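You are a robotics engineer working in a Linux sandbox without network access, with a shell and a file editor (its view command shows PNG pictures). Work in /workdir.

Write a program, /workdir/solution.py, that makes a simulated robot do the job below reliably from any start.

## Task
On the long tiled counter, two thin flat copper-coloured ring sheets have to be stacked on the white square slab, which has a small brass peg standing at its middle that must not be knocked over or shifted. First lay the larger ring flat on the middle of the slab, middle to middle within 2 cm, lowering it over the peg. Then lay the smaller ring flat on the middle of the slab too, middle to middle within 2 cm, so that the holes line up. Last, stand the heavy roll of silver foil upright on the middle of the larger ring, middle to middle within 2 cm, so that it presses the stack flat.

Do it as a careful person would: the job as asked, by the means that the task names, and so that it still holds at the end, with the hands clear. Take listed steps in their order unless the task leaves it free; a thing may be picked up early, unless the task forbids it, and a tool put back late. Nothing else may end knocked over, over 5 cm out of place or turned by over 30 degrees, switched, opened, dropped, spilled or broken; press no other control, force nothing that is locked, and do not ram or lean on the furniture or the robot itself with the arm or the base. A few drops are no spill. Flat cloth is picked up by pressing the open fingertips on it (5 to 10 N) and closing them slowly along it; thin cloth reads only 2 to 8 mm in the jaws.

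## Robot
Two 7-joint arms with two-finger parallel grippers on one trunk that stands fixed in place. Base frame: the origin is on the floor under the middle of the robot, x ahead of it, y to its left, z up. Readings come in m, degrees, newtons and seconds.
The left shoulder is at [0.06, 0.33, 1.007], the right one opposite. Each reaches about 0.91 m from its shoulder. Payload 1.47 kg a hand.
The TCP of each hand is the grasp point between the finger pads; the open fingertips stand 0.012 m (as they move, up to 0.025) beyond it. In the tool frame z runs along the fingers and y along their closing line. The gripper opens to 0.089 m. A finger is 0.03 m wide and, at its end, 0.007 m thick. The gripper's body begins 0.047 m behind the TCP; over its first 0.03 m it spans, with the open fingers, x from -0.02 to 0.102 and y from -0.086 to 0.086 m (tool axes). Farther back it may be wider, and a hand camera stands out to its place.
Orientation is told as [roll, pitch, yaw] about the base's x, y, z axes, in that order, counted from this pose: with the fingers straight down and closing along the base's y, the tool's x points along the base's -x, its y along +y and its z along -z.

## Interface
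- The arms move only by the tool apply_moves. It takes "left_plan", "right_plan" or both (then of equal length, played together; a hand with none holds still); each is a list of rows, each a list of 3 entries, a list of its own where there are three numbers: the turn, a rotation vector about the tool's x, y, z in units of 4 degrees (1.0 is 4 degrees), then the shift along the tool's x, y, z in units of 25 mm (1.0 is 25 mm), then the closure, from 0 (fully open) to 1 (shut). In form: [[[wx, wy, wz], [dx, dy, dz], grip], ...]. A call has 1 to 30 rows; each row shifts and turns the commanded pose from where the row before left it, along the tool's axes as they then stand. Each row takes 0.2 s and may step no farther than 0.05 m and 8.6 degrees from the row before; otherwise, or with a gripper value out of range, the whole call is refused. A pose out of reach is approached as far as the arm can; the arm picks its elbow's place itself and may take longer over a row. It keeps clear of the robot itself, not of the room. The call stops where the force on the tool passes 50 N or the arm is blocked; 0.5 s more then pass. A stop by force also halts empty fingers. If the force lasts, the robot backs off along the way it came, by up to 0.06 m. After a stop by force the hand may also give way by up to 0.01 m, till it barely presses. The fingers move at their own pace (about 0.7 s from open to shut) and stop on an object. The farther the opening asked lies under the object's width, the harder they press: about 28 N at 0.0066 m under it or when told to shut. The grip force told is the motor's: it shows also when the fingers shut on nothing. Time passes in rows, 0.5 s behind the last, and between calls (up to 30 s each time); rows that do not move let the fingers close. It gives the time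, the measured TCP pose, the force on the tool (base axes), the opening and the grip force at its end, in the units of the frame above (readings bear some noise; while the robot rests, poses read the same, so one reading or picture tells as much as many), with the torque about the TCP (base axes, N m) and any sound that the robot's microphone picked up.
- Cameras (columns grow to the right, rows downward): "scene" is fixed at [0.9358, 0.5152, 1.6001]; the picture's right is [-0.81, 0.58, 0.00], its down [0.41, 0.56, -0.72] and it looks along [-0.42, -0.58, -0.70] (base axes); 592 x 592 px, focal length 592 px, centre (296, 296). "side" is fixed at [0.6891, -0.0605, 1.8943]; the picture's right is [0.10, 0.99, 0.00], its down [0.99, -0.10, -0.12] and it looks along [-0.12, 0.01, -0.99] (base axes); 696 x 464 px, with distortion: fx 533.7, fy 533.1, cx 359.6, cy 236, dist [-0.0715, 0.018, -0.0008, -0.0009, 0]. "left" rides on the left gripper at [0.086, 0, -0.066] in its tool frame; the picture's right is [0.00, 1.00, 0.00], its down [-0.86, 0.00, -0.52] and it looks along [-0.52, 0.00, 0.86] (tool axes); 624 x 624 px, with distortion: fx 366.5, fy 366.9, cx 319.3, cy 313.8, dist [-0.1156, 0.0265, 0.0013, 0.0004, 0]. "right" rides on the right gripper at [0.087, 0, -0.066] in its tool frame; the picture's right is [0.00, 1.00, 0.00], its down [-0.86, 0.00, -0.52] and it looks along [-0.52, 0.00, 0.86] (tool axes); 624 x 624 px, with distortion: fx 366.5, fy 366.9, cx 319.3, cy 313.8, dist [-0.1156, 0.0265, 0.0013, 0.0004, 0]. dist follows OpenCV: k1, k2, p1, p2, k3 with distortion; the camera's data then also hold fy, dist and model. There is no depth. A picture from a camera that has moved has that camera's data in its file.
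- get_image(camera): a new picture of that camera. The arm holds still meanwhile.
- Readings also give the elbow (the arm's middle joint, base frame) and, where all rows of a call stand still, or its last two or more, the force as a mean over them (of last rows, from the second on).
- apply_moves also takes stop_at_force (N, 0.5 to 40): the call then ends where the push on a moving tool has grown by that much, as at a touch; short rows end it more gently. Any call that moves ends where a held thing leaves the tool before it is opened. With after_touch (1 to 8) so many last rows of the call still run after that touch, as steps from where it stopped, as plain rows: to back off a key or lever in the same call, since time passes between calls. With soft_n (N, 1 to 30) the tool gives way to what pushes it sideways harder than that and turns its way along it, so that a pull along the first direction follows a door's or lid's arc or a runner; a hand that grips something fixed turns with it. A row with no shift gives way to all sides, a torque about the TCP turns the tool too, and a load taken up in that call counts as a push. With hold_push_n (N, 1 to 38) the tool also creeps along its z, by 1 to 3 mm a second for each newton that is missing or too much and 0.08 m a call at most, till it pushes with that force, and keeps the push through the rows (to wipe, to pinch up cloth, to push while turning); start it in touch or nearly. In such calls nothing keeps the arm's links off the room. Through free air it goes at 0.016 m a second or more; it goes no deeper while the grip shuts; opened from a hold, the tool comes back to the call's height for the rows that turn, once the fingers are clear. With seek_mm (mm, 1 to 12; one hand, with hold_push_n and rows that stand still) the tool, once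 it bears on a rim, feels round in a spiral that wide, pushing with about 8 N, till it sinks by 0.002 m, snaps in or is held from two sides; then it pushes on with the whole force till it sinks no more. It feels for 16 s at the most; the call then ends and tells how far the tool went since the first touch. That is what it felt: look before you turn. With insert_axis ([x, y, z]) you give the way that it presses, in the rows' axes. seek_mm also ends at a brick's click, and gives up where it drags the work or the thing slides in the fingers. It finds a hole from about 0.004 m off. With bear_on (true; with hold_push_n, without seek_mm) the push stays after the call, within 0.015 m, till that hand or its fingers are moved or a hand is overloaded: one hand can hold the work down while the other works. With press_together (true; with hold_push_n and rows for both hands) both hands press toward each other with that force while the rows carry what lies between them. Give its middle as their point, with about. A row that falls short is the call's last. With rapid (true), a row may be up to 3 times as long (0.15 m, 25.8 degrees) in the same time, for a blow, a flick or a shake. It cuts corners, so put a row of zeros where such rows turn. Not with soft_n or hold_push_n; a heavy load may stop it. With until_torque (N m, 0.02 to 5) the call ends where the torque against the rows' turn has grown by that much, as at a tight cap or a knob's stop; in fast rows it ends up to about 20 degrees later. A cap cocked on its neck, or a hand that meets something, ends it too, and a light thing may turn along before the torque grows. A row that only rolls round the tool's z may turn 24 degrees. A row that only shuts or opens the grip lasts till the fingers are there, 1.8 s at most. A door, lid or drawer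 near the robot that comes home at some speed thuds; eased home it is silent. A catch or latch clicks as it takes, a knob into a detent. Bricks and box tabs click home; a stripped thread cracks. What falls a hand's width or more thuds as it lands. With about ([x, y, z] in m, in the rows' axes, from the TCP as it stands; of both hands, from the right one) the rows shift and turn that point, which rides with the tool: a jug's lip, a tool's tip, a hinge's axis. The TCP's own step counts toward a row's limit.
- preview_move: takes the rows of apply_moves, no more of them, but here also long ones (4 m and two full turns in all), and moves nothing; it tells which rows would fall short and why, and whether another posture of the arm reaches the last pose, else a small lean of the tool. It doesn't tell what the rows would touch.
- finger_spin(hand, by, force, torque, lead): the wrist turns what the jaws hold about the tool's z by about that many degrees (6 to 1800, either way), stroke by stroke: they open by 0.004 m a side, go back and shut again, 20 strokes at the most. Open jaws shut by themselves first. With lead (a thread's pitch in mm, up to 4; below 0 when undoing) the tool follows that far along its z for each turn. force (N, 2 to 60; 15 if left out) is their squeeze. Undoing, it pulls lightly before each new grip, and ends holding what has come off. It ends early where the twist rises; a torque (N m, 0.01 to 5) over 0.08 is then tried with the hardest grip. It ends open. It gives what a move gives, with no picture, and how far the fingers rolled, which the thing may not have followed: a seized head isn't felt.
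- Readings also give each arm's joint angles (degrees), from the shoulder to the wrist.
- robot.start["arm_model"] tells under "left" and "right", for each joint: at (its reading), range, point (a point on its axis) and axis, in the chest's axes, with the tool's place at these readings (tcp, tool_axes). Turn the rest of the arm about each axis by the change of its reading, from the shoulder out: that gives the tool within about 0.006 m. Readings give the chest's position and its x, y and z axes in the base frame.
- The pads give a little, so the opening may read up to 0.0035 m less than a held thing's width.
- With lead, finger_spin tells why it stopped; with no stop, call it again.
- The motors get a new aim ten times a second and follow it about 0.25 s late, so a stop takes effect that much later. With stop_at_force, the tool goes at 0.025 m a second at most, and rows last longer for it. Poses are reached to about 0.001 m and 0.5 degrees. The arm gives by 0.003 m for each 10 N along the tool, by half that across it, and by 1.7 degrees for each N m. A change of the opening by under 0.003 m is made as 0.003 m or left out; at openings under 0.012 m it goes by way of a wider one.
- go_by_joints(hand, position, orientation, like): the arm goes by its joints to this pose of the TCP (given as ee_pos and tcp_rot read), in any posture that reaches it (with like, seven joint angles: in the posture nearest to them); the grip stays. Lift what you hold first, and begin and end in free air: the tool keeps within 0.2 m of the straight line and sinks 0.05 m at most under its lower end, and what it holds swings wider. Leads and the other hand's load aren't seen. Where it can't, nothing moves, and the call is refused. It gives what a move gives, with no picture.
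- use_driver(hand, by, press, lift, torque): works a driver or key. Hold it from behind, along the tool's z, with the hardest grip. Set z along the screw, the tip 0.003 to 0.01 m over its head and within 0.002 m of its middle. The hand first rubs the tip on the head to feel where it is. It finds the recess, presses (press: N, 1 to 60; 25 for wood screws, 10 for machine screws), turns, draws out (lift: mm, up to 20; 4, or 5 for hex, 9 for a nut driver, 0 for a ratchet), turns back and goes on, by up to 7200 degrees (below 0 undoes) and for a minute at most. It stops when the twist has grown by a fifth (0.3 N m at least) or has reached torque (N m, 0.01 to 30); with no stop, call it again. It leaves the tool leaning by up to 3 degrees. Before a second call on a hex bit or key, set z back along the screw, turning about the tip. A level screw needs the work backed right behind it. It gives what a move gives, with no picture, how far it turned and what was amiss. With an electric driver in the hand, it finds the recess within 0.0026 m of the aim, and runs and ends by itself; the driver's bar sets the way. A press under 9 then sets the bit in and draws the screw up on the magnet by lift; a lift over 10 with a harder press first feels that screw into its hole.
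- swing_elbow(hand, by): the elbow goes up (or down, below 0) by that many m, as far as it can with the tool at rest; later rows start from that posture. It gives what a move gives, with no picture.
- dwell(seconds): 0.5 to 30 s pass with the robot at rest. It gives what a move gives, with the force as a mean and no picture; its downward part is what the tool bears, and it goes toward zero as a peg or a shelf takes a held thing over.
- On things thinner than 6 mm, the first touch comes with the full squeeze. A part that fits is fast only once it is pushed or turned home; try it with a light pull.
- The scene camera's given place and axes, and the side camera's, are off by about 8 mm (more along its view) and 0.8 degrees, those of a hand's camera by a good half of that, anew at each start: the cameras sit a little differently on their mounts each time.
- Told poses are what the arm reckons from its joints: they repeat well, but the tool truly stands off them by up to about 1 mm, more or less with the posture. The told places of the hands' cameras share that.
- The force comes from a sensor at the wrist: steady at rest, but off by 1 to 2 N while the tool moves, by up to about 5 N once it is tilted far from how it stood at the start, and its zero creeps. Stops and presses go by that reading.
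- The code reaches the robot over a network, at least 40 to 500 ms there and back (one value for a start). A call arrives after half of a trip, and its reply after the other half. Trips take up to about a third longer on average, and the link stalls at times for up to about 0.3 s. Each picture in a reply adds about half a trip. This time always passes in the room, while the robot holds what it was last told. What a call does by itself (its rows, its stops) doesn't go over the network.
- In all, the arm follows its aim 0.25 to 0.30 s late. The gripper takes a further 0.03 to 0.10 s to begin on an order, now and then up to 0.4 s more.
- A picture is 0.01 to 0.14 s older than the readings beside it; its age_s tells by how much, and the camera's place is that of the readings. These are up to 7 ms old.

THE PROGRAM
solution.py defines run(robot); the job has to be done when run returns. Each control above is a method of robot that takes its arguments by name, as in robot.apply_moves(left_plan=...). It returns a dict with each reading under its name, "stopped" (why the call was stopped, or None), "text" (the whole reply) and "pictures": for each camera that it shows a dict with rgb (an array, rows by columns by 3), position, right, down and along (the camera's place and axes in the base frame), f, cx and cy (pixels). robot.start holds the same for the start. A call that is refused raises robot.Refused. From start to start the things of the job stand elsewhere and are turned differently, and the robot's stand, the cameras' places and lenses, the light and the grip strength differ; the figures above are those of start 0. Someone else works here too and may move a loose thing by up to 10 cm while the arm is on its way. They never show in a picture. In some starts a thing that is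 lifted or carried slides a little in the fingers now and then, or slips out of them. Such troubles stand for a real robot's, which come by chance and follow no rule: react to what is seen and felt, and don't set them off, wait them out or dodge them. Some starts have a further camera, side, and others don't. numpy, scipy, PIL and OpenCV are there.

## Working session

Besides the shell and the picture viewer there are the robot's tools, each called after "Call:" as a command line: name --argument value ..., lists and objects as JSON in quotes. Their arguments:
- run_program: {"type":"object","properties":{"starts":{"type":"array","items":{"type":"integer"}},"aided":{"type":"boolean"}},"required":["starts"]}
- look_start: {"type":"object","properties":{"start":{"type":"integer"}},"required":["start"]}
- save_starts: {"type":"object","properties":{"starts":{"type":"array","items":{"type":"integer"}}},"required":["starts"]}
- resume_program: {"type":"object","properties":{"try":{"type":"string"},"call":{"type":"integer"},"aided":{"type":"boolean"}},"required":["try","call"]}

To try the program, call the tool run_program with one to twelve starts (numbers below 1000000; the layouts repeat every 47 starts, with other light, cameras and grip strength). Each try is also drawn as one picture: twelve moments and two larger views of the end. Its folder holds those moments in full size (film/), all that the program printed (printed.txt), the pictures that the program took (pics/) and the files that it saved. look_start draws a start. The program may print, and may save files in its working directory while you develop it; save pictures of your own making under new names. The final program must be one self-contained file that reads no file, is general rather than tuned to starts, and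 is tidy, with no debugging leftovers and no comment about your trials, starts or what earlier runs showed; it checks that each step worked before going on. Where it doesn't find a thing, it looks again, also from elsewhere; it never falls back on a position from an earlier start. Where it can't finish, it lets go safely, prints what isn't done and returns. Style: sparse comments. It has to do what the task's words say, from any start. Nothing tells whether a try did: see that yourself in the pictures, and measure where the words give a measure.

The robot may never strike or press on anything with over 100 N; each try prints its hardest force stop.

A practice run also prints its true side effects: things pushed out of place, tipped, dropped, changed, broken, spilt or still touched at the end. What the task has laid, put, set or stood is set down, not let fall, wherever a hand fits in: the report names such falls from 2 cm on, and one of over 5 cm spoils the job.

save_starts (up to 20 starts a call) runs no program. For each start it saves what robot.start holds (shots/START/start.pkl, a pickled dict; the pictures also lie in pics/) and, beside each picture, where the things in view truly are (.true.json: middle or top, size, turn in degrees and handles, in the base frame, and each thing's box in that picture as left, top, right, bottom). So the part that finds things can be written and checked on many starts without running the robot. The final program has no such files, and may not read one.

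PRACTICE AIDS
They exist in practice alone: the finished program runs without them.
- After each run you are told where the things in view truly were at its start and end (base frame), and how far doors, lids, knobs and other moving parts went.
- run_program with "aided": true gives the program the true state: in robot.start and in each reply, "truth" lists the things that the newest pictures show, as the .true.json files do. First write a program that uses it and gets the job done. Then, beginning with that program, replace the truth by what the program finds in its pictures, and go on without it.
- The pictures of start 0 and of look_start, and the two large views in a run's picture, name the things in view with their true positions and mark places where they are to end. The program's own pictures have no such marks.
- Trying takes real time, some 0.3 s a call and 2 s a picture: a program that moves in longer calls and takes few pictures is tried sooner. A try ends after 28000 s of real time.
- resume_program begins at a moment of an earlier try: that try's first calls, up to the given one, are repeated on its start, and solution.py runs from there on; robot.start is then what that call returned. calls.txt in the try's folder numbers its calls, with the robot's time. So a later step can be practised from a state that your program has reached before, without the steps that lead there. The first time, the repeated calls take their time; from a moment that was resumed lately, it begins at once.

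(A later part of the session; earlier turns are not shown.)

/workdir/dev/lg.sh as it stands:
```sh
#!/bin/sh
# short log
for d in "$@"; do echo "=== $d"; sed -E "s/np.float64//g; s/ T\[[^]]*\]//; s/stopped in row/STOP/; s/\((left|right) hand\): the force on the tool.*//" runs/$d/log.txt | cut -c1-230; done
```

```bash
cd /workdir; cat dev/t12.py dev/data.py dev/dbg.py dev/scen2.py dev/build.sh; sh dev/build.sh; sh dev/lg.sh 034_start99
```

```text
from data import *
import time
cv2.setNumThreads(1)
class J(Job):
    def __init__(s): s.bench=Bench()
for item in [i for a in sys.argv[1:] for i in files(False,a)]:
    f=item[1]
    if 'scene' in f or 'side' in f: continue
    v,th=calibrated(f)
    if not {'small bath ring','large bath ring','ointment slab'}<=set(th): continue
    t=th['small bath ring']; c=np.array(t['centre']); L=np.array(th['large bath ring']['centre'])
    if t['foot_top_z'][0]>0.909 or norm(v.position-c)>0.3 or not 0.012<norm(flat(c-L))<0.095 or 'foil roll' in th and norm(flat(th['foil roll']['centre']-L))<0.1: continue
    j=J(); b=j.bench; b.counter=0.89; sl=th['ointment slab']; b.turn=sl['yaw']+(90 if sl['size'][0]<sl['size'][1] else 0)
    b.places[PEG]=Place(np.array(sl['centre']),UP)
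    b.stack.append(LARGE); b.places[LARGE]=Place(L+UP*0.002,UP)
    b.places[SMALL]=Place(at_height(c,b.support(c)+0.003),UP)
    t0=time.time(); r=j.measure(v,SMALL); t0=time.time()-t0
    top,sc=spot(v,SMALL,b.places[SMALL].top,(0.14,0.14)); p5=fit_part(v,SMALL,Place(top,UP),5)
    print(f[-28:],'cam',round(v.position[2],2),'tilt',t['tilt'],'L',round(norm(flat(c-L))*1000),'peg',round(norm(flat(c-b.peg))*1000),'spot',round(sc,2),np.round((top-c)*1000),'p5',p5 and round(float(tilt_of(p5.normal))),r and (round(float(tilt_of(r.normal)),1),np.round((r.top-r.normal*0.0015-c)*1000,1).tolist()))
import sys,pickle,glob,re; sys.path[:0]=['/workdir/dev','/workdir']
from sol import *
import geo
TN={LARGE:'large bath ring',SMALL:'small bath ring',ROLL:'foil roll',PEG:'brass weight'}
def files(shots=True,runs='runs/*'):
    out=[('shot',i,c) for i in range(47) for c in geo.load(i)[0]['pictures']] if shots else []
    return out+[('run',f,None) for f in sorted(glob.glob(f'/workdir/{runs}/p*.pkl'))]
def get(item):
    k,a,c=item
    if k=='shot':
        s,th=geo.load(a); return s['pictures'][c],th,c
    d=pickle.load(open(a,'rb'))
    if not isinstance(d,tuple) or not isinstance(d[1],dict) or 'truth' not in d[1]: return None
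    return d[0],{t['name']:t for t in d[1]['truth']},a.split('_')[-1][:-4]
def calibrated(f):
    """View of a run picture, corrected as the program would."""
    import os,json
    d=os.path.dirname(f); pic,o=pickle.load(open(f,'rb')); cam=f.split('_')[-1][:-4]
    v=View(pic); th={t['name']:t for t in o.get('truth',[])}
    if cam in SHOULDERS:
        key=(d,cam)
        if key not in _M:
            st=int(re.search(r'start(\d+)',d).group(1))
            _M[key]=None
            if st<47:
                class R: start=geo.load(st)[0]
                arm=Arm(R,cam); arm.view_of(R.start['pictures'][cam]); _M[key]=arm.mount_error
        e=_M[key]
        if e: v.position,v.axes=v.position+v.axes@e[0],v.axes@e[1]
    return v,th
_M={}


# ---- development wrapper
import builtins, pickle, traceback, time as _time
def log(*a):
    with open('log.txt','a') as f: builtins.print(*a,file=f)
def print(*a):
    builtins.print(*a); log('PRINT',*a)
def mm(v): return np.round(np.asarray(v,float)*1000,1).tolist()
TN={LARGE:'large bath ring',SMALL:'small bath ring',ROLL:'foil roll',PEG:'brass weight'}
class Spy:
    def __init__(s,r): s.r=r; s.start=r.start; s.Refused=r.Refused; s.n=0; s.last={}; s.cmd={}; s.calls=0; s.truth={t['name']:t for t in r.start.get('truth',[])}; s.fresh=set(s.truth)
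    def apply_moves(s,**k):
        o=s.r.apply_moves(**k); s.calls+=1; h='left' if 'left_plan' in k else 'right'
        rd=lambda o:[np.array(o[h+'_ee_pos'],float),Rotation.from_euler('xyz',o[h+'_tcp_rot'],degrees=True).as_matrix()@DOWN]
        c=s.cmd.setdefault(h,rd(s.start))
        for w,d,_ in k[h+'_plan']: c[0]=c[0]+c[1]@np.array(d)*0.025; c[1]=c[1]@Rotation.from_rotvec(np.array(w)*4,degrees=True).as_matrix()
        m=rd(o); res=mm(m[0]-c[0]),np.round(Rotation.from_matrix(m[1]@c[1].T).as_rotvec(degrees=True),1).tolist()
        if o['stopped']: c[0]=m[0]
        open('res.txt','a').write(f"{s.calls} {h[0]} n{len(k[h+'_plan'])} g{k.get('stop_at_force','')} {res} {'STOP' if o['stopped'] else ''}\n")
        log(f"   #{s.calls} t{o['time']:.1f} {h[0]} n{len(k[h+'_plan'])} g{k.get('stop_at_force','')} p{mm(o[h+'_ee_pos'])} r{o[h+'_tcp_rot']} F{o[h+'_ft_force']} T{o[h+'_ft_torque']} w{o[h+'_gripper_width']} {o[h+'_gripper_force']} j{round(o[h+'_joint angles'][0])},{round(o[h+'_joint angles'][1])}",(o['stopped'] or '')[:160]); return o
    def go_by_joints(s,**k):
        o=s.r.go_by_joints(**k); s.calls+=1; log(f"   #{s.calls} UNTWIST",k['hand'],o[k['hand']+'_joint angles'],o['stopped']); return o
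    def get_image(s,camera):
        o=s.r.get_image(camera=camera); s.calls+=1
        s.fresh={t['name'] for t in o.get('truth',[])}
        for t in o.get('truth',[]): s.truth[t['name']]=t
        pickle.dump((o['pictures'][camera],{k:v for k,v in o.items() if k!='pictures'}),open(f'p{s.n:03d}_{camera}.pkl','wb'))
        now={n[:5]:(t['centre'],t['tilt']) for n,t in s.truth.items()}
        log(f'   #{s.calls} pic {s.n} {camera}',{n:v for n,v in now.items() if s.last.get(n)!=v} or ''); s.last=now; s.n+=1; return o
def _err(job,part,top):
    t=job.robot.truth.get(TN[part])
    return '' if t is None else f'err {mm(top-np.array(t["centre"])-UP*part.height/2)}'
def _wrap(cls,name,after):
    f=getattr(cls,name)
    def g(self,*a,**k):
        t=_time.process_time(); r=f(self,*a,**k); after(self,a,r,_time.process_time()-t); return r
    setattr(cls,name,g)
_wrap(Job,'measure',lambda j,a,r,t:log('measure',a[1].name,r and (mm(r.top),round(tilt_of(r.normal),1),_err(j,a[1],r.top))))
_wrap(Job,'measure_peg',lambda j,a,r,t:log('peg',r,mm(j.bench.peg),_err(j,PEG,j.bench.peg)))
_wrap(Job,'measure_held',lambda j,a,r,t:log('held',mm(a[0].grip.top),np.round(a[0].grip.normal,2),_err(j,a[0].grip.part,a[0].measured().points(a[0].grip.top))))
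_wrap(Job,'lies_stacked',lambda j,a,r,t:r and log('STACKED',a[1].name,mm(j.bench.places[a[1]].top-j.bench.peg)))
_wrap(Job,'survey',lambda j,a,r,t:log('survey',j.bench.counter,j.bench.turn,{p.name:(mm(q.top),_err(j,p,q.top)) for p,q in j.bench.places.items()},{k:mm(v) for k,v in j.fixed.items()},[a.mount_error and mm(a.mount_error[0]) for a in j.arms.values()],f'{t:.1f}s'))
_wrap(Job,'lower',lambda j,a,r,t:log('lower',r,mm(a[0].pose.points(loaded_points(a[0].grip))[:,2].min()-a[1]),'lean',round(tilt_of(a[0].pose.up))))
_wrap(Bench,'next_step',lambda b,a,r,t:log('STEP',a[0].name,r and (type(r).__name__,r.hand,mm(r.pose.at),round(r.pose.yaw),round(tilt_of(r.pose.up)),mm(r.end.at) if hasattr(r,'end') else ''),f'{t:.1f}s'))
_run=run
def run(robot):
    try: _run(Spy(robot))
    except Exception: log(traceback.format_exc()); raise


# ---- forced drops while crossing over the peg
_settle=Arm.settle_on
_left={LARGE:1,SMALL:3,ROLL:0}
_rng=np.random.default_rng()
def settle_on(arm,goal):
    if arm.grip and _left[arm.grip.part]:
        part=arm.grip.part; _left[part]-=1
        f=_rng.uniform(0.0,0.4) if part is SMALL else 0.79
        arm.move(arm.pose.shifted((goal.at-arm.pose.at)*f),step=0.012)
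        log('DROP',part.name,'left',mm(norm(goal.at-arm.pose.at)))
        arm.grip,arm.lost=None,arm.grip
        arm.opening=arm.width; arm.set_fingers(arm.width+0.008)
        raise Trouble('forced drop')
    return _settle(arm,goal)
Arm.settle_on=settle_on
_advance=Job.advance
def advance(self,part):
    if part is ROLL or self.robot.calls>200: raise SystemError
    return _advance(self,part)
Job.advance=advance
_work=Job.work
def work(self):
    with suppress(SystemError): _work(self)
Job.work=work
#!/bin/sh
cd /workdir; cat src/a_vision.py src/b_arm.py src/c_plan.py > dev/sol.py
[ -f src/d_job.py ] && cat src/d_job.py >> dev/sol.py
cp dev/sol.py solution.py
for x in "$@"; do cat dev/$x >> solution.py; done
=== 034_start99
   #1 t5.7 r n12 g p[359.8, -495.0, 1170.6] r[-0.2, 0.1, -88.7] F[0.2, -0.2, -0.1] w0.0887 0.0 j31,-33 
   #2 UNTWIST right [-25.3, -22.4, -2.5, 105.1, -1.0, 97.5, -119.1] None
   #3 t12.7 l n21 g p[693.5, 125.9, 1017.3] r[0.0, 2.9, 162.1] F[0.1, -0.6, 0.6] w0.0887 0.1 j34,45 
   #4 pic 0 left {'large': ([0.563, 0.321, 0.891], 0), 'ointm': ([0.73, 0.119, 0.896], 0), 'small': ([0.724, -0.148, 0.891], 0), 'foil ': ([0.527, -0.308, 0.922], 0), 'brass': ([0.73, 0.119, 0.912], 0), 'woode': ([1.015, 0.119, 0.
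peg True [732.6, 117.3, 926.1] err [2.6, -1.7, 3.6]
survey 0.8931147634716795 0 {'large ring': ([554.3, 318.3, 896.1], 'err [-8.7, -2.7, 3.6]'), 'small ring': ([722.3, -147.7, 896.1], 'err [-1.7, 0.3, 3.6]'), 'peg': ([732.6, 117.3, 926.1], 'err [2.6, -1.7, 3.6]'), 'foil roll': ([52
STEP large ring ('Grasp', 'left', [518.3, 319.2, 916.8], -271, 0, '') 0.2s
   #5 t16.2 l n10 g p[555.3, 338.6, 1017.5] r[-0.2, 0.1, 88.5] F[0.2, -0.2, 0.2] w0.0887 0.0 j34,4 
   #6 pic 1 left 
measure large ring ([563.3, 318.5, 892.3], (0.0), 'err [0.3, -2.5, -0.2]')
STEP large ring ('Grasp', 'left', [527.3, 319.3, 913.0], -271, 0, '') 0.2s
   #7 t18.2 l n1 g p[563.5, 338.7, 1014.0] r[-0.2, 0.1, 88.6] F[-0.2, -0.3, 0.2] w0.0423 0.0 j34,6 
   #8 t23.0 l n20 g8 p[526.8, 319.4, 925.4] r[0.0, 0.1, 88.6] F[0.1, 0.0, 0.1] w0.0423 0.1 j35,2 
   #9 pic 2 left {'large': ([0.657, 0.316, 0.891], 0)}
measure large ring None
measure large ring ([660.1, 317.9, 889.1], (0.0), 'err [3.1, 1.9, -3.4]')
PRINT large ring: it has been moved
   #10 t24.6 l n3 g p[527.0, 319.3, 939.7] r[-0.1, 0.1, 88.6] F[0.0, -0.1, -0.2] w0.0423 0.1 j35,1 
   #11 t26.2 l n4 g p[527.2, 319.4, 1012.9] r[-0.1, 0.1, 88.6] F[-0.1, -0.1, 0.1] w0.0423 0.0 j35,-2 
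STEP large ring ('Grasp', 'left', [624.2, 318.7, 909.8], -271, 0, '') 0.2s
   #12 t27.9 l n4 g p[660.8, 338.0, 1014.0] r[0.2, 0.2, 88.6] F[-0.2, -0.2, 0.4] w0.0887 0.1 j24,30 
   #13 pic 3 left 
measure large ring ([656.7, 313.8, 891.7], (0.0), 'err [-0.3, -2.2, -0.8]')
STEP large ring ('Grasp', 'left', [620.7, 314.8, 912.4], -272, 0, '') 0.2s
   #14 t30.1 l n1 g p[657.2, 334.0, 1012.4] r[0.0, -0.1, 88.3] F[0.1, -0.1, 0.1] w0.0415 0.0 j25,29 
   #15 t34.8 l n20 g8 p[620.3, 314.9, 924.7] r[0.0, -0.1, 88.3] F[-0.3, 0.7, 0.2] w0.0415 0.0 j33,23 
   #16 pic 4 left 
measure large ring ([657.3, 315.1, 890.9], (0.0), 'err [0.3, -0.9, -1.6]')
   #17 t36.1 l n1 g p[621.0, 316.2, 923.8] r[0.0, -0.1, 88.3] F[0.0, -0.3, 0.2] w0.0415 0.0 j33,23 
   #18 t37.0 l n1 g p[621.1, 316.0, 925.0] r[0.0, -0.1, 88.3] F[0.0, -0.2, 0.0] w0.0415 0.0 j33,23 
   #19 t39.6 l n10 g3 p[622.0, 316.4, 912.4] r[0.1, -0.1, 88.3] F[-0.1, -0.2, 0.6] w0.0415 0.6 j32,24 STOP 10 
   #20 t40.6 l n1 g p[622.0, 316.4, 912.4] r[0.0, -0.1, 88.3] F[0.1, 0.0, 2.3] w0.0415 0.5 j32,24 
   #21 t41.7 l n1 g p[622.0, 316.4, 913.7] r[0.1, -0.1, 88.3] F[-0.6, -0.2, 4.6] w0.0281 19.5 j32,24 
   #22 t42.8 l n2 g p[621.2, 316.6, 932.6] r[0.1, -0.1, 88.3] F[-0.1, -0.1, -1.2] w0.0281 19.8 j32,23 
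   #23 t45.3 l n13 g5 p[641.6, 280.9, 932.2] r[0.1, -0.1, 88.3] F[0.1, 0.1, 0.3] w0.0128 0.1 j32,27 STOP 5 (left hand): the held thing left the tool; the commanded pose is now the measured one
PRINT large ring: it slipped out of the fingers
   #24 t46.7 l n3 g p[641.4, 280.7, 946.1] r[0.0, 0.0, 88.3] F[0.0, 0.0, -0.2] w0.0128 0.0 j32,26 
   #25 t48.2 l n4 g p[641.4, 280.4, 1013.5] r[0.0, 0.0, 88.3] F[0.1, -0.1, -0.1] w0.0128 0.0 j30,25 
STEP large ring ('Grasp', 'left', [641.4, 282.4, 912.4], -275, 0, '') 0.2s
   #26 t49.5 l n2 g p[679.4, 300.0, 1014.2] r[0.1, -0.1, 85.3] F[-0.2, -0.1, 0.3] w0.0887 0.1 j23,34 
   #27 pic 5 left {'large': ([0.679, 0.288, 0.891], 0)}
measure large ring ([678.8, 285.7, 891.1], (0.0), 'err [-0.2, -2.3, -1.4]')
STEP large ring ('Grasp', 'left', [642.9, 288.3, 911.8], -274, 0, '') 0.2s
   #28 t51.5 l n1 g p[680.8, 305.3, 1012.4] r[0.0, -0.1, 86.0] F[0.1, -0.2, -0.1] w0.042 0.1 j22,34 
   #29 t56.3 l n20 g8 p[642.8, 288.0, 924.5] r[0.0, -0.1, 86.0] F[0.3, -0.2, 0.2] w0.042 0.1 j31,28 
   #30 pic 6 left 
measure large ring ([679.4, 287.2, 890.8], (0.0), 'err [0.4, -0.8, -1.7]')
   #31 t57.6 l n1 g p[643.9, 289.6, 923.7] r[0.0, -0.1, 86.0] F[0.3, -0.1, 0.1] w0.042 0.1 j30,28 
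   #32 t58.5 l n1 g p[643.7, 289.8, 925.3] r[0.0, -0.1, 86.0] F[0.2, -0.2, 0.1] w0.042 0.0 j30,28 
   #33 t61.1 l n10 g3 p[643.0, 290.4, 912.2] r[0.1, -0.1, 86.0] F[0.0, 0.0, 0.8] w0.042 0.2 j30,28 STOP 10 
   #34 t62.1 l n1 g p[643.0, 290.5, 912.2] r[0.0, -0.1, 86.0] F[0.1, -0.1, 2.1] w0.042 0.5 j30,28 
   #35 t63.2 l n1 g p[643.4, 290.2, 913.3] r[0.1, 0.0, 86.0] F[-0.7, 0.1, 4.3] w0.0281 20.0 j30,28 
   #36 t64.3 l n2 g p[643.1, 289.9, 931.9] r[0.0, -0.1, 86.0] F[0.4, -0.2, -0.5] w0.0241 2.0 j30,27 
   #37 t64.9 l n11 g5 p[643.2, 290.2, 931.9] r[0.0, -0.1, 86.0] F[0.0, 0.0, -0.4] w0.0133 0.0 j30,27 STOP 1 (left hand): the held thing left the tool; the commanded pose is now the measured one
PRINT large ring: it slipped out of the fingers
   #38 t66.2 l n3 g p[642.8, 290.2, 946.2] r[0.0, -0.1, 86.0] F[0.1, -0.2, 0.0] w0.0133 0.0 j30,26 
   #39 t67.8 l n4 g p[643.1, 290.4, 1012.6] r[0.1, -0.1, 86.0] F[0.3, -0.1, -0.1] w0.0133 0.1 j28,25 
STEP large ring ('Grasp', 'left', [649.6, 307.3, 911.8], -304, 0, '') 0.2s
   #40 t69.5 l n4 g p[690.7, 304.1, 1013.5] r[0.1, 0.0, 56.2] F[0.0, 0.1, 0.1] w0.0884 0.0 j17,36 
   #41 pic 7 left 
measure large ring ([678.4, 285.6, 891.7], (0.0), 'err [-0.6, -2.4, -0.8]')
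STEP large ring ('Grasp', 'left', [648.6, 305.8, 912.3], -304, 0, '') 0.2s
   #42 t71.5 l n1 g p[689.0, 302.8, 1013.1] r[0.0, -0.1, 55.9] F[0.0, 0.1, -0.1] w0.042 0.0 j18,35 
   #43 t76.2 l n20 g8 p[648.3, 306.3, 926.0] r[0.0, -0.1, 55.8] F[0.3, -0.1, 0.1] w0.042 0.0 j24,27 
   #44 pic 8 left 
measure large ring ([679.3, 286.3, 890.9], (0.0), 'err [0.3, -1.7, -1.6]')
   #45 t77.5 l n1 g p[648.8, 306.8, 924.6] r[0.1, -0.1, 55.9] F[0.1, -0.2, 0.1] w0.042 0.0 j24,27 
   #46 t78.4 l n1 g p[649.8, 306.4, 925.8] r[0.1, -0.1, 55.9] F[0.0, -0.1, -0.1] w0.042 0.1 j24,27 
   #47 t80.8 l n9 g3 p[649.1, 307.4, 912.1] r[0.1, -0.1, 55.9] F[0.2, 0.0, 0.7] w0.042 0.1 j24,28 STOP 9 
   #48 t81.8 l n1 g p[649.1, 307.4, 912.0] r[0.1, -0.1, 55.9] F[0.1, -0.2, 2.3] w0.0423 0.5 j24,28 
   #49 t83.1 l n1 g p[649.3, 307.4, 913.2] r[0.1, -0.1, 56.0] F[-0.4, 0.2, 4.5] w0.0267 20.0 j24,28 
   #50 t84.2 l n2 g p[649.0, 307.2, 932.5] r[0.2, -0.1, 55.9] F[-0.1, 0.0, -1.1] w0.0267 19.5 j23,27 
   #51 t90.2 l n12 g5 p[711.9, 199.6, 931.6] r[0.1, 0.1, 72.7] F[0.0, 0.0, -1.2] w0.0267 19.7 j24,45 
   #52 t91.3 l n2 g p[712.0, 200.0, 952.1] r[0.1, 0.1, 72.6] F[0.1, 0.0, -1.2] w0.0267 20.2 j24,45 
   #53 pic 9 left {'large': ([0.747, 0.191, 0.931], 0)}
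held [-1.2, -36.4, 22.1] [-0. -0. -1.] err [0.0, -0.7, -2.6]
peg True [730.1, 117.4, 921.7] err [0.1, -1.6, -0.8]
   #54 t92.6 l n1 g p[709.0, 198.8, 952.9] r[0.1, 0.1, 72.6] F[0.0, 0.0, -1.0] w0.0267 20.3 j24,44 
   #55 t94.5 l n6 g p[687.7, 130.3, 952.4] r[0.1, 0.0, 72.6] F[0.0, 0.0, -0.9] w0.0267 19.8 j32,43 
   #56 t95.4 l n1 g p[687.8, 130.1, 952.5] r[0.1, 0.1, 72.6] F[0.0, -0.1, -0.9] w0.0267 19.9 j32,43 
   #57 t99.5 l n20 g3 p[687.7, 129.7, 925.1] r[0.0, 0.0, 72.6] F[0.3, -0.2, 0.5] w0.0267 20.5 j32,43 STOP 17 
lower True -0.6 lean 0
   #58 t100.6 l n1 g p[687.7, 129.8, 925.0] r[0.0, 0.0, 72.6] F[0.0, 0.0, 0.4] w0.0319 0.0 j32,43 
   #59 t102.0 l n3 g p[687.8, 129.9, 939.5] r[0.0, 0.0, 72.6] F[0.1, -0.1, 0.0] w0.0319 0.0 j32,43 
   #60 t103.5 l n4 g p[686.5, 129.3, 1013.2] r[0.0, 0.0, 72.6] F[0.5, -0.4, 0.1] w0.0319 0.0 j28,45 
   #61 t104.8 l n2 g p[719.4, 142.4, 1012.6] r[-8.9, 0.0, 72.6] F[0.2, 0.2, -0.1] w0.0887 0.1 j29,40 
   #62 pic 10 left {'large': ([0.722, 0.121, 0.903], 0)}
STACKED large ring [-8.6, 1.4, -18.0]
STEP small ring ('Relay', 'right', [722.3, -147.7, 904.4], -165, 0, [600.0, -80.0, 904.4]) 0.2s
   #63 t108.8 l n14 g p[358.8, 494.3, 1170.2] r[-0.2, -0.1, 89.1] F[0.4, -0.1, -0.3] w0.0887 0.2 j23,-31 
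   #64 UNTWIST left [-25.4, -23.0, -2.5, 105.9, -0.9, 96.9, -118.7] None
   #65 t114.8 r n13 g p[697.5, -155.4, 1012.7] r[0.1, 3.2, -164.5] F[-0.1, 0.0, 0.0] w0.0887 0.0 j5,40 
   #66 pic 11 right 
measure small ring ([721.5, -147.4, 894.0], (0.0), 'err [-2.5, 0.6, 1.5]')
STEP small ring ('Relay', 'right', [721.5, -147.4, 906.8], -165, 0, [600.0, -80.0, 906.8]) 0.2s
   #67 t117.1 r n1 g p[696.4, -154.8, 1014.1] r[0.1, 3.1, -164.5] F[0.1, 0.1, 0.1] w0.0789 0.0 j5,40 
   #68 t121.8 r n20 g8 p[722.2, -147.3, 919.8] r[0.1, 0.0, -164.5] F[0.2, 0.2, 0.1] w0.0789 0.2 j8,52 
   #69 pic 12 right 
measure small ring ([721.8, -147.2, 893.8], (0.0), 'err [-2.2, 0.8, 1.3]')
   #70 t123.1 r n1 g p[722.1, -147.3, 920.0] r[0.0, 0.0, -164.5] F[0.2, 0.2, -0.1] w0.0789 0.0 j8,52 
   #71 pic 13 scene 
   #72 t125.9 r n9 g3 p[722.0, -147.2, 906.3] r[0.0, 0.0, -164.5] F[-0.1, -0.2, 0.6] w0.0792 0.2 j7,52 STOP 9 
   #73 t126.9 r n1 g p[722.1, -147.0, 906.3] r[0.0, 0.1, -164.5] F[0.5, -0.1, 1.8] w0.0792 0.3 j7,52 
   #74 t128.2 r n1 g p[722.6, -147.2, 909.1] r[0.0, 0.2, -164.5] F[-0.7, -0.3, 6.1] w0.0699 20.0 j7,51 
   #75 t129.5 r n3 g p[722.1, -147.2, 930.5] r[0.0, 0.1, -164.5] F[0.2, -0.1, -1.2] w0.0699 19.5 j8,52 
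   #76 t134.8 r n13 g5 p[623.0, -92.7, 930.9] r[-0.1, -0.1, -169.1] F[-0.1, -0.2, 0.2] w0.0563 0.1 j8,31 STOP 11 (right hand): the held thing left the tool; the commanded pose is now the measured one
PRINT small ring: it slipped out of the fingers
   #77 t136.1 r n3 g p[622.9, -92.9, 945.7] r[-0.1, -0.1, -169.1] F[0.2, -0.2, -0.1] w0.0563 0.1 j8,30 
   #78 t137.6 r n4 g p[623.2, -92.5, 1015.3] r[-0.1, -0.1, -169.1] F[0.1, 0.0, 0.0] w0.0563 0.0 j10,29 
STEP small ring ('Relay', 'right', [622.9, -92.6, 906.8], -157, 0, [600.0, -80.0, 906.8]) 0.2s
   #79 t138.9 r n2 g p[605.2, -100.8, 1015.4] r[0.0, -0.1, -157.2] F[0.2, -0.1, -0.2] w0.0887 0.1 j7,25 
   #80 pic 14 right {'small': ([0.636, -0.1, 0.891], 0)}
measure small ring ([633.6, -99.5, 893.9], (0.0), 'err [-2.4, 0.5, 1.4]')
STEP small ring ('Relay', 'right', [633.6, -99.5, 906.7], -158, 0, [600.0, -80.0, 906.7]) 0.2s
   #81 t140.9 r n1 g p[615.6, -107.0, 1015.6] r[0.0, -0.1, -158.1] F[-0.1, 0.0, -0.1] w0.0789 0.1 j7,26 
   #82 t145.6 r n20 g8 p[633.4, -99.8, 919.3] r[0.0, -0.1, -158.1] F[0.0, -0.1, 0.0] w0.0789 0.1 j8,33 
   #83 pic 15 right 
measure small ring ([634.4, -99.2, 893.6], (0.0), 'err [-1.6, 0.8, 1.1]')
   #84 t146.9 r n1 g p[635.0, -99.3, 919.1] r[0.0, -0.1, -158.1] F[0.2, -0.1, 0.0] w0.0789 0.0 j8,33 
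   #85 t147.8 r n1 g p[634.3, -98.8, 920.3] r[0.0, -0.1, -158.1] F[0.3, -0.1, -0.2] w0.0789 0.2 j8,33 
   #86 pic 16 scene 
   #87 t150.6 r n9 g3 p[634.6, -98.8, 906.1] r[0.0, -0.1, -158.1] F[-0.1, 0.0, 0.9] w0.0789 0.3 j8,34 STOP 9 
   #88 t151.5 r n1 g p[634.7, -98.8, 906.1] r[0.0, -0.1, -158.1] F[0.0, 0.1, 2.1] w0.0789 0.3 j8,34 
   #89 t152.7 r n1 g p[634.8, -98.6, 908.4] r[0.0, 0.1, -158.1] F[0.1, 0.3, 4.7] w0.0716 20.5 j8,33 
   #90 t154.0 r n3 g p[633.8, -99.0, 931.0] r[0.0, -0.1, -158.1] F[0.1, -0.4, -0.8] w0.0716 20.1 j8,32 
   #91 t156.5 r n5 g5 p[599.4, -79.9, 931.1] r[-0.3, 0.0, -155.3] F[0.2, -0.2, -0.6] w0.0716 19.7 j8,27 
   #92 t160.1 r n18 g3 p[600.6, -80.3, 908.7] r[-0.2, -0.1, -155.3] F[0.3, -0.1, 0.6] w0.0716 19.5 j8,28 STOP 15 
lower True -0.3 lean 0
   #93 t161.3 r n1 g p[599.6, -79.8, 908.7] r[-0.2, -0.1, -155.3] F[0.2, -0.1, 0.1] w0.078 0.0 j8,28 
   #94 t162.6 r n3 g p[600.0, -80.2, 923.3] r[-0.2, 0.0, -155.3] F[0.3, -0.2, 0.2] w0.078 0.1 j8,28 
   #95 t164.3 r n5 g p[599.6, -79.6, 1015.6] r[-0.2, -0.1, -155.2] F[0.1, -0.1, -0.2] w0.078 0.0 j9,26 
STEP small ring ('Grasp', 'left', [600.0, -80.0, 906.7], -217, 0, '') 0.1s
   #96 t167.7 r n13 g p[359.6, -495.1, 1171.4] r[-0.2, -0.2, -155.0] F[0.5, 0.0, -0.3] w0.0879 0.0 j-16,-23 
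   #97 t172.6 l n16 g p[584.7, -66.8, 1016.4] r[0.1, 0.1, 142.9] F[-0.1, -0.1, 0.5] w0.0887 0.1 j22,47 
   #98 pic 17 left {'small': ([0.601, -0.08, 0.891], 0)}
measure small ring ([602.1, -81.3, 891.9], (0.0), 'err [1.1, -1.3, -0.6]')
STEP small ring ('Grasp', 'left', [602.1, -81.3, 904.6], -217, 0, '') 0.1s
   #99 t175.3 l n1 g p[582.0, -65.5, 1013.6] r[-0.1, 3.2, 142.8] F[0.1, -0.2, -0.2] w0.0789 0.1 j18,41 
   #100 t180.0 l n20 g8 p[602.8, -81.4, 919.0] r[0.0, 0.0, 142.8] F[-0.1, 0.0, 0.1] w0.0789 0.2 j22,52 
   #101 pic 18 left 
measure small ring ([601.4, -80.4, 891.0], (0.0), 'err [0.4, -0.4, -1.5]')
   #102 t181.3 l n1 g p[601.9, -80.4, 918.0] r[0.0, 0.0, 142.8] F[-0.1, -0.1, 0.1] w0.0789 0.2 j21,52 
   #103 pic 19 scene 
   #104 t184.3 l n9 g3 p[602.6, -79.9, 904.3] r[0.0, 0.0, 142.7] F[0.0, 0.3, 1.0] w0.0789 0.2 j21,52 STOP 9 
   #105 t185.2 l n1 g p[602.6, -80.0, 904.2] r[0.1, 0.0, 142.7] F[0.2, 0.3, 1.8] w0.0789 0.2 j21,52 
   #106 t186.5 l n1 g p[603.0, -80.2, 908.0] r[0.2, 0.2, 142.8] F[0.0, 0.8, 7.2] w0.0664 19.0 j21,52 
   #107 t187.9 l n3 g p[602.2, -80.0, 930.4] r[0.1, 0.0, 142.8] F[0.2, 0.1, 0.1] w0.0592 0.9 j22,52 
PRINT small ring: it slipped out of the fingers
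   #108 t188.4 l n3 g p[602.2, -80.1, 930.6] r[0.1, 0.0, 142.8] F[0.1, 0.1, 0.0] w0.0568 0.0 j22,52 STOP 1 (left hand): the held thing left the tool; the commanded pose is now the measured one
   #109 t189.7 l n3 g p[602.4, -80.0, 944.4] r[0.1, 0.1, 142.8] F[-0.1, 0.2, -0.2] w0.0568 0.1 j23,52 
   #110 t191.3 l n4 g p[597.0, -76.1, 1011.1] r[0.0, 2.9, 142.8] F[0.0, -0.1, -0.6] w0.0568 0.1 j23,47 
STEP small ring ('Grasp', 'left', [601.4, -80.4, 904.6], -157, 0, '') 0.1s
   #111 t193.8 l n8 g p[578.5, -83.9, 1013.1] r[2.7, 1.5, -157.1] F[0.1, -0.1, 0.0] w0.0887 0.1 j27,41 
   #112 pic 20 left {'small': ([0.602, -0.079, 0.891], 0)}
measure small ring ([602.9, -78.6, 892.0], (0.0), 'err [0.9, 0.4, -0.5]')
STEP small ring ('Grasp', 'left', [602.9, -78.6, 904.7], -172, 0, '') 0.1s
   #113 t195.4 l n2 g p[579.1, -76.9, 1012.6] r[2.3, 2.1, -172.0] F[-0.2, 0.0, -0.1] w0.0789 0.1 j24,40 
   #114 t200.2 l n20 g8 p[603.3, -78.6, 917.9] r[0.1, -0.2, -172.0] F[-0.1, 0.1, 0.1] w0.0789 0.1 j24,50 
   #115 pic 21 left 
measure small ring ([601.9, -79.3, 891.3], (0.0), 'err [-0.1, -0.3, -1.2]')
   #116 t201.5 l n1 g p[602.2, -78.9, 917.9] r[0.2, -0.2, -172.0] F[0.3, 0.0, 0.1] w0.0789 0.1 j24,50 
   #117 pic 22 scene 
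   #118 t204.4 l n9 g3 p[602.4, -79.2, 904.3] r[0.1, -0.2, -171.9] F[0.0, -0.2, 0.7] w0.0789 0.1 j24,50 STOP 9 
   #119 t205.3 l n1 g p[602.4, -79.2, 904.3] r[0.1, -0.2, -172.0] F[0.2, -0.5, 1.6] w0.0789 0.5 j24,50 
   #120 t206.5 l n1 g p[603.4, -78.4, 907.8] r[0.0, 0.0, -171.9] F[-0.5, 2.1, 7.5] w0.0664 18.5 j24,50 
   #121 t207.8 l n3 g p[602.5, -79.7, 929.4] r[0.1, -0.2, -172.0] F[-0.1, 0.1, -0.9] w0.0664 18.0 j25,50 
   #122 t217.4 l n20 g5 p[672.8, 125.4, 931.4] r[0.8, 2.9, 172.4] F[0.1, -0.5, -0.8] w0.0664 18.1 j1,37 
   #123 t218.6 l n2 g p[673.2, 125.9, 947.6] r[0.8, 2.8, 172.4] F[-0.1, 0.0, -0.7] w0.0664 18.5 j1,36 
   #124 pic 23 left {'small': ([0.672, 0.126, 0.931], 3)}
held [-1.0, -0.1, 16.5] [-0. -0. -1.] err [0.9, -0.2, -1.4]
peg True [730.5, 118.3, 922.0] err [0.5, -0.7, -0.5]
   #125 t219.9 l n1 g p[674.9, 126.0, 947.6] r[0.8, 2.9, 172.4] F[0.0, -0.2, -0.7] w0.0664 18.7 j1,37 
   #126 t221.6 l n5 g p[731.8, 118.5, 948.6] r[0.5, 3.0, 172.4] F[0.2, 0.2, 0.4] w0.0568 0.1 j9,56 STOP 5 (left hand): the held thing left the tool; the commanded pose is now the measured one
PRINT small ring: it slipped out of the fingers
   #127 t222.9 l n3 g p[731.0, 118.6, 962.5] r[0.5, 2.9, 172.4] F[-0.2, -0.1, -0.7] w0.0568 0.1 j11,58 
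   #128 t224.3 l n3 g p[712.9, 124.4, 1010.7] r[1.5, 8.8, 172.4] F[0.1, -0.3, -0.4] w0.0568 0.0 j4,40 
STEP small ring None 0.1s
   #129 t225.5 l n2 g p[702.0, 128.4, 1013.1] r[0.0, 6.1, 162.6] F[-0.1, 0.2, -0.4] w0.0887 0.0 j4,40 
   #130 pic 24 left {'small': ([0.708, 0.125, 0.918], 19)}
measure small ring None
   #131 t229.5 l n14 g p[361.5, 496.6, 1170.2] r[-0.1, 0.3, 162.2] F[0.4, 0.3, -0.2] w0.0887 0.2 j-32,-22 
   #132 pic 25 scene 
   #133 pic 26 side 
   #134 t233.0 l n9 g p[561.4, 450.6, 1199.4] r[0.2, 34.9, -166.5] F[0.1, 0.0, -0.5] w0.0884 0.0 j-32,-18 
   #135 pic 27 left 
   #136 t236.7 l n9 g p[561.0, 101.2, 1200.3] r[0.2, 35.0, 155.4] F[0.0, -0.3, -0.3] w0.0887 0.1 j-14,-12 
   #137 pic 28 left 
   #138 t240.4 l n12 g p[360.8, 496.7, 1169.2] r[0.2, 0.3, 155.3] F[0.1, -0.2, -0.2] w0.0887 0.0 j-26,-22 
   #139 t244.3 r n12 g p[558.8, -100.6, 1200.6] r[-0.3, 34.7, -155.4] F[0.1, -0.3, 0.3] w0.0884 0.0 j-2,-11 
   #140 pic 29 right 
   #141 t248.0 r n9 g p[560.2, -448.4, 1200.0] r[0.0, 34.9, 166.5] F[0.1, -0.5, 0.7] w0.0884 0.1 j-21,-17 
   #142 pic 30 right 
PRINT small ring: cannot find the small ring
STEP small ring None 0.1s
   #143 t250.8 r n6 g p[359.3, -494.1, 1171.0] r[0.0, 0.1, 166.7] F[0.1, 0.1, 0.1] w0.0879 0.0 j-24,-23 
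   #144 t255.2 l n14 g p[708.5, 108.3, 1014.8] r[5.8, 1.9, -127.5] F[0.0, -0.3, 0.2] w0.0887 0.0 j9,44 
   #145 pic 31 left 
measure small ring None
   #146 t259.8 l n14 g p[360.7, 491.9, 1168.7] r[-0.2, 0.0, -127.5] F[0.0, -0.1, 0.4] w0.0887 0.0 j-27,-23 
   #147 pic 32 scene 
   #148 pic 33 side 
   #149 t264.1 l n10 g p[558.7, 451.0, 1202.2] r[0.0, 35.3, -166.3] F[0.2, 0.1, -0.2] w0.0887 0.1 j-18,-18 
   #150 pic 34 left 
   #151 t267.2 l n9 g p[558.3, 100.2, 1201.6] r[0.1, 34.9, 155.2] F[0.1, 0.1, -0.2] w0.0887 0.0 j1,-11 
   #152 pic 35 left 
   #153 t271.5 l n12 g p[359.2, 495.3, 1170.9] r[-0.3, 0.2, 155.1] F[0.3, -0.4, 0.5] w0.0887 0.1 j-12,-24 
   #154 t275.4 r n12 g p[559.2, -99.9, 1200.5] r[-0.3, 34.9, -155.3] F[0.0, -0.1, 0.5] w0.0884 0.0 j-5,-12 
   #155 pic 36 right 
   #156 t279.1 r n9 g p[560.1, -448.3, 1200.3] r[0.1, 34.9, 166.8] F[0.2, -0.5, 0.6] w0.0884 0.1 j-24,-17 
   #157 pic 37 right 
PRINT small ring: cannot find the small ring
STEP small ring None 0.1s
   #158 t282.7 r n6 g p[360.2, -494.7, 1171.3] r[0.1, -0.2, 166.7] F[0.5, -0.1, 0.5] w0.0884 0.0 j-28,-22 
   #159 t287.0 l n14 g p[717.8, 142.2, 1016.7] r[-5.7, 2.1, 92.4] F[0.1, -0.3, -0.2] w0.0887 0.1 j12,43 
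   #160 pic 38 left 
measure small ring None
   #161 t291.7 l n14 g p[360.8, 494.7, 1167.7] r[-0.1, 0.0, 92.5] F[0.5, -0.4, -0.1] w0.0887 0.0 j-12,-23 
   #162 pic 39 scene 
   #163 pic 40 side 
   #164 t297.6 l n18 g p[560.0, 450.2, 1198.3] r[0.1, 35.0, -166.7] F[0.4, 0.0, -0.4] w0.0887 0.1 j-24,-17 
   #165 pic 41 left 
   #166 t300.5 l n9 g p[558.7, 99.9, 1198.3] r[0.0, 34.8, 155.4] F[-0.3, -0.5, -0.4] w0.0887 0.1 j-7,-12 
   #167 pic 42 left 
   #168 t304.2 l n12 g p[360.0, 495.4, 1167.3] r[0.1, 0.1, 155.3] F[0.3, -0.4, -0.3] w0.0887 0.0 j-18,-23 
   #169 t308.1 r n12 g p[558.7, -100.7, 1200.6] r[-0.2, 34.7, -155.3] F[0.0, -0.3, 0.6] w0.0879 0.0 j-10,-12 
   #170 pic 43 right 
   #171 t311.8 r n9 g p[559.7, -448.9, 1201.1] r[-0.1, 34.9, 166.8] F[0.0, -0.3, 0.6] w0.0884 0.1 j-27,-18 
   #172 pic 44 right 
PRINT small ring: cannot find the small ring
   #173 t315.4 r n6 g p[359.6, -495.2, 1171.2] r[0.1, -0.2, 166.7] F[0.4, 0.0, 0.7] w0.0879 0.0 j-32,-22 
PRINT Not stacked: small ring, foil roll
```

```bash
cd /workdir; cat dev/mp.py; python3 dev/mp.py 3 620 'runs/034_start99/p024*' 'runs/034_start99/p031*' 'runs/034_start99/p038*'; python3 dev/t12.py 'runs/034_start99' 'runs/02[5-8]*' | awk '$5>10' | head -60
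```

```text
import sys,pickle,glob,cv2,numpy as np
fs=[f for a in sys.argv[3:] for f in sorted(glob.glob(a))]; cols=int(sys.argv[1]); sz=int(sys.argv[2]); ims=[]
for f in fs:
    im=pickle.load(open(f,'rb'))[0]['rgb'][...,::-1] if f.endswith('pkl') else cv2.imread(f)
    k=sz/max(im.shape[:2]); im=cv2.resize(im,None,fx=k,fy=k,interpolation=cv2.INTER_AREA)
    o=np.zeros((sz,sz,3),np.uint8); o[:im.shape[0],:im.shape[1]]=im[:sz,:sz]
    cv2.putText(o,f.split('/')[-1][:-4],(5,15),0,0.5,(0,0,255),1); ims.append(o)
while len(ims)%cols: ims.append(np.zeros_like(ims[0]))
cv2.imwrite('/tmp/m.png',np.vstack([np.hstack(ims[i:i+cols]) for i in range(0,len(ims),cols)]))
ns/034_start99/p024_left.pkl cam 1.09 tilt 19 L 15 peg 23 spot 0.86 [  0.  -2. -10.] p5 None None
ns/034_start99/p031_left.pkl cam 1.08 tilt 19 L 15 peg 23 spot 0.86 [  0.   0. -10.] p5 None None
ns/034_start99/p038_left.pkl cam 1.09 tilt 19 L 15 peg 23 spot 0.85 [ -2.   2. -10.] p5 None None
s/027_start19/p015_right.pkl cam 1.09 tilt 21 L 32 peg 25 spot 0.8 [-2. 48. -8.] p5 None None
s/027_start19/p022_right.pkl cam 1.09 tilt 21 L 32 peg 25 spot 0.89 [-2.  4. -8.] p5 22 (21.7, [1.0, 3.2, -0.7])
s/027_start19/p023_right.pkl cam 1.04 tilt 21 L 32 peg 25 spot 0.7 [-4. 48. -8.] p5 None None
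s/027_start19/p026_right.pkl cam 1.09 tilt 19 L 38 peg 32 spot 0.93 [ 0.  4. -6.] p5 20 (19.9, [1.2, 2.3, 0.3])
s/027_start19/p027_right.pkl cam 0.98 tilt 19 L 38 peg 32 spot 0.7 [22. 52. -6.] p5 None None
s/027_start19/p030_right.pkl cam 1.09 tilt 20 L 34 peg 28 spot 0.93 [-2.  4. -7.] p5 20 (20.3, [1.4, 2.9, 0.3])
s/027_start19/p031_right.pkl cam 0.98 tilt 20 L 34 peg 28 spot 0.84 [-6. 56. -7.] p5 8 (8.3, [-14.2, 57.6, -11.7])
ns/027_start7/p012_right.pkl cam 1.08 tilt 19 L 25 peg 34 spot 0.94 [-2. -2. -6.] p5 19 (18.7, [-0.8, -1.5, -0.4])
ns/027_start7/p013_right.pkl cam 1.03 tilt 19 L 25 peg 34 spot 0.68 [28. 26. -6.] p5 None None
ns/027_start7/p016_right.pkl cam 1.08 tilt 19 L 23 peg 32 spot 0.94 [-2. -2. -7.] p5 19 (18.6, [-1.2, -1.3, -2.3])
ns/027_start7/p017_right.pkl cam 0.98 tilt 19 L 23 peg 32 spot 0.83 [18. 52. -7.] p5 None None
ns/027_start7/p018_right.pkl cam 1.08 tilt 19 L 23 peg 32 spot 0.8 [-2.  0. -7.] p5 14 (14.1, [-2.1, -0.2, -0.3])
ns/027_start7/p025_right.pkl cam 1.08 tilt 19 L 23 peg 32 spot 0.95 [-4. -2. -7.] p5 19 (19.0, [-1.5, -1.1, -0.8])
ns/027_start7/p026_right.pkl cam 1.03 tilt 19 L 23 peg 32 spot 0.85 [ 2. -4. -7.] p5 18 (18.3, [0.0, -1.9, -1.4])
```

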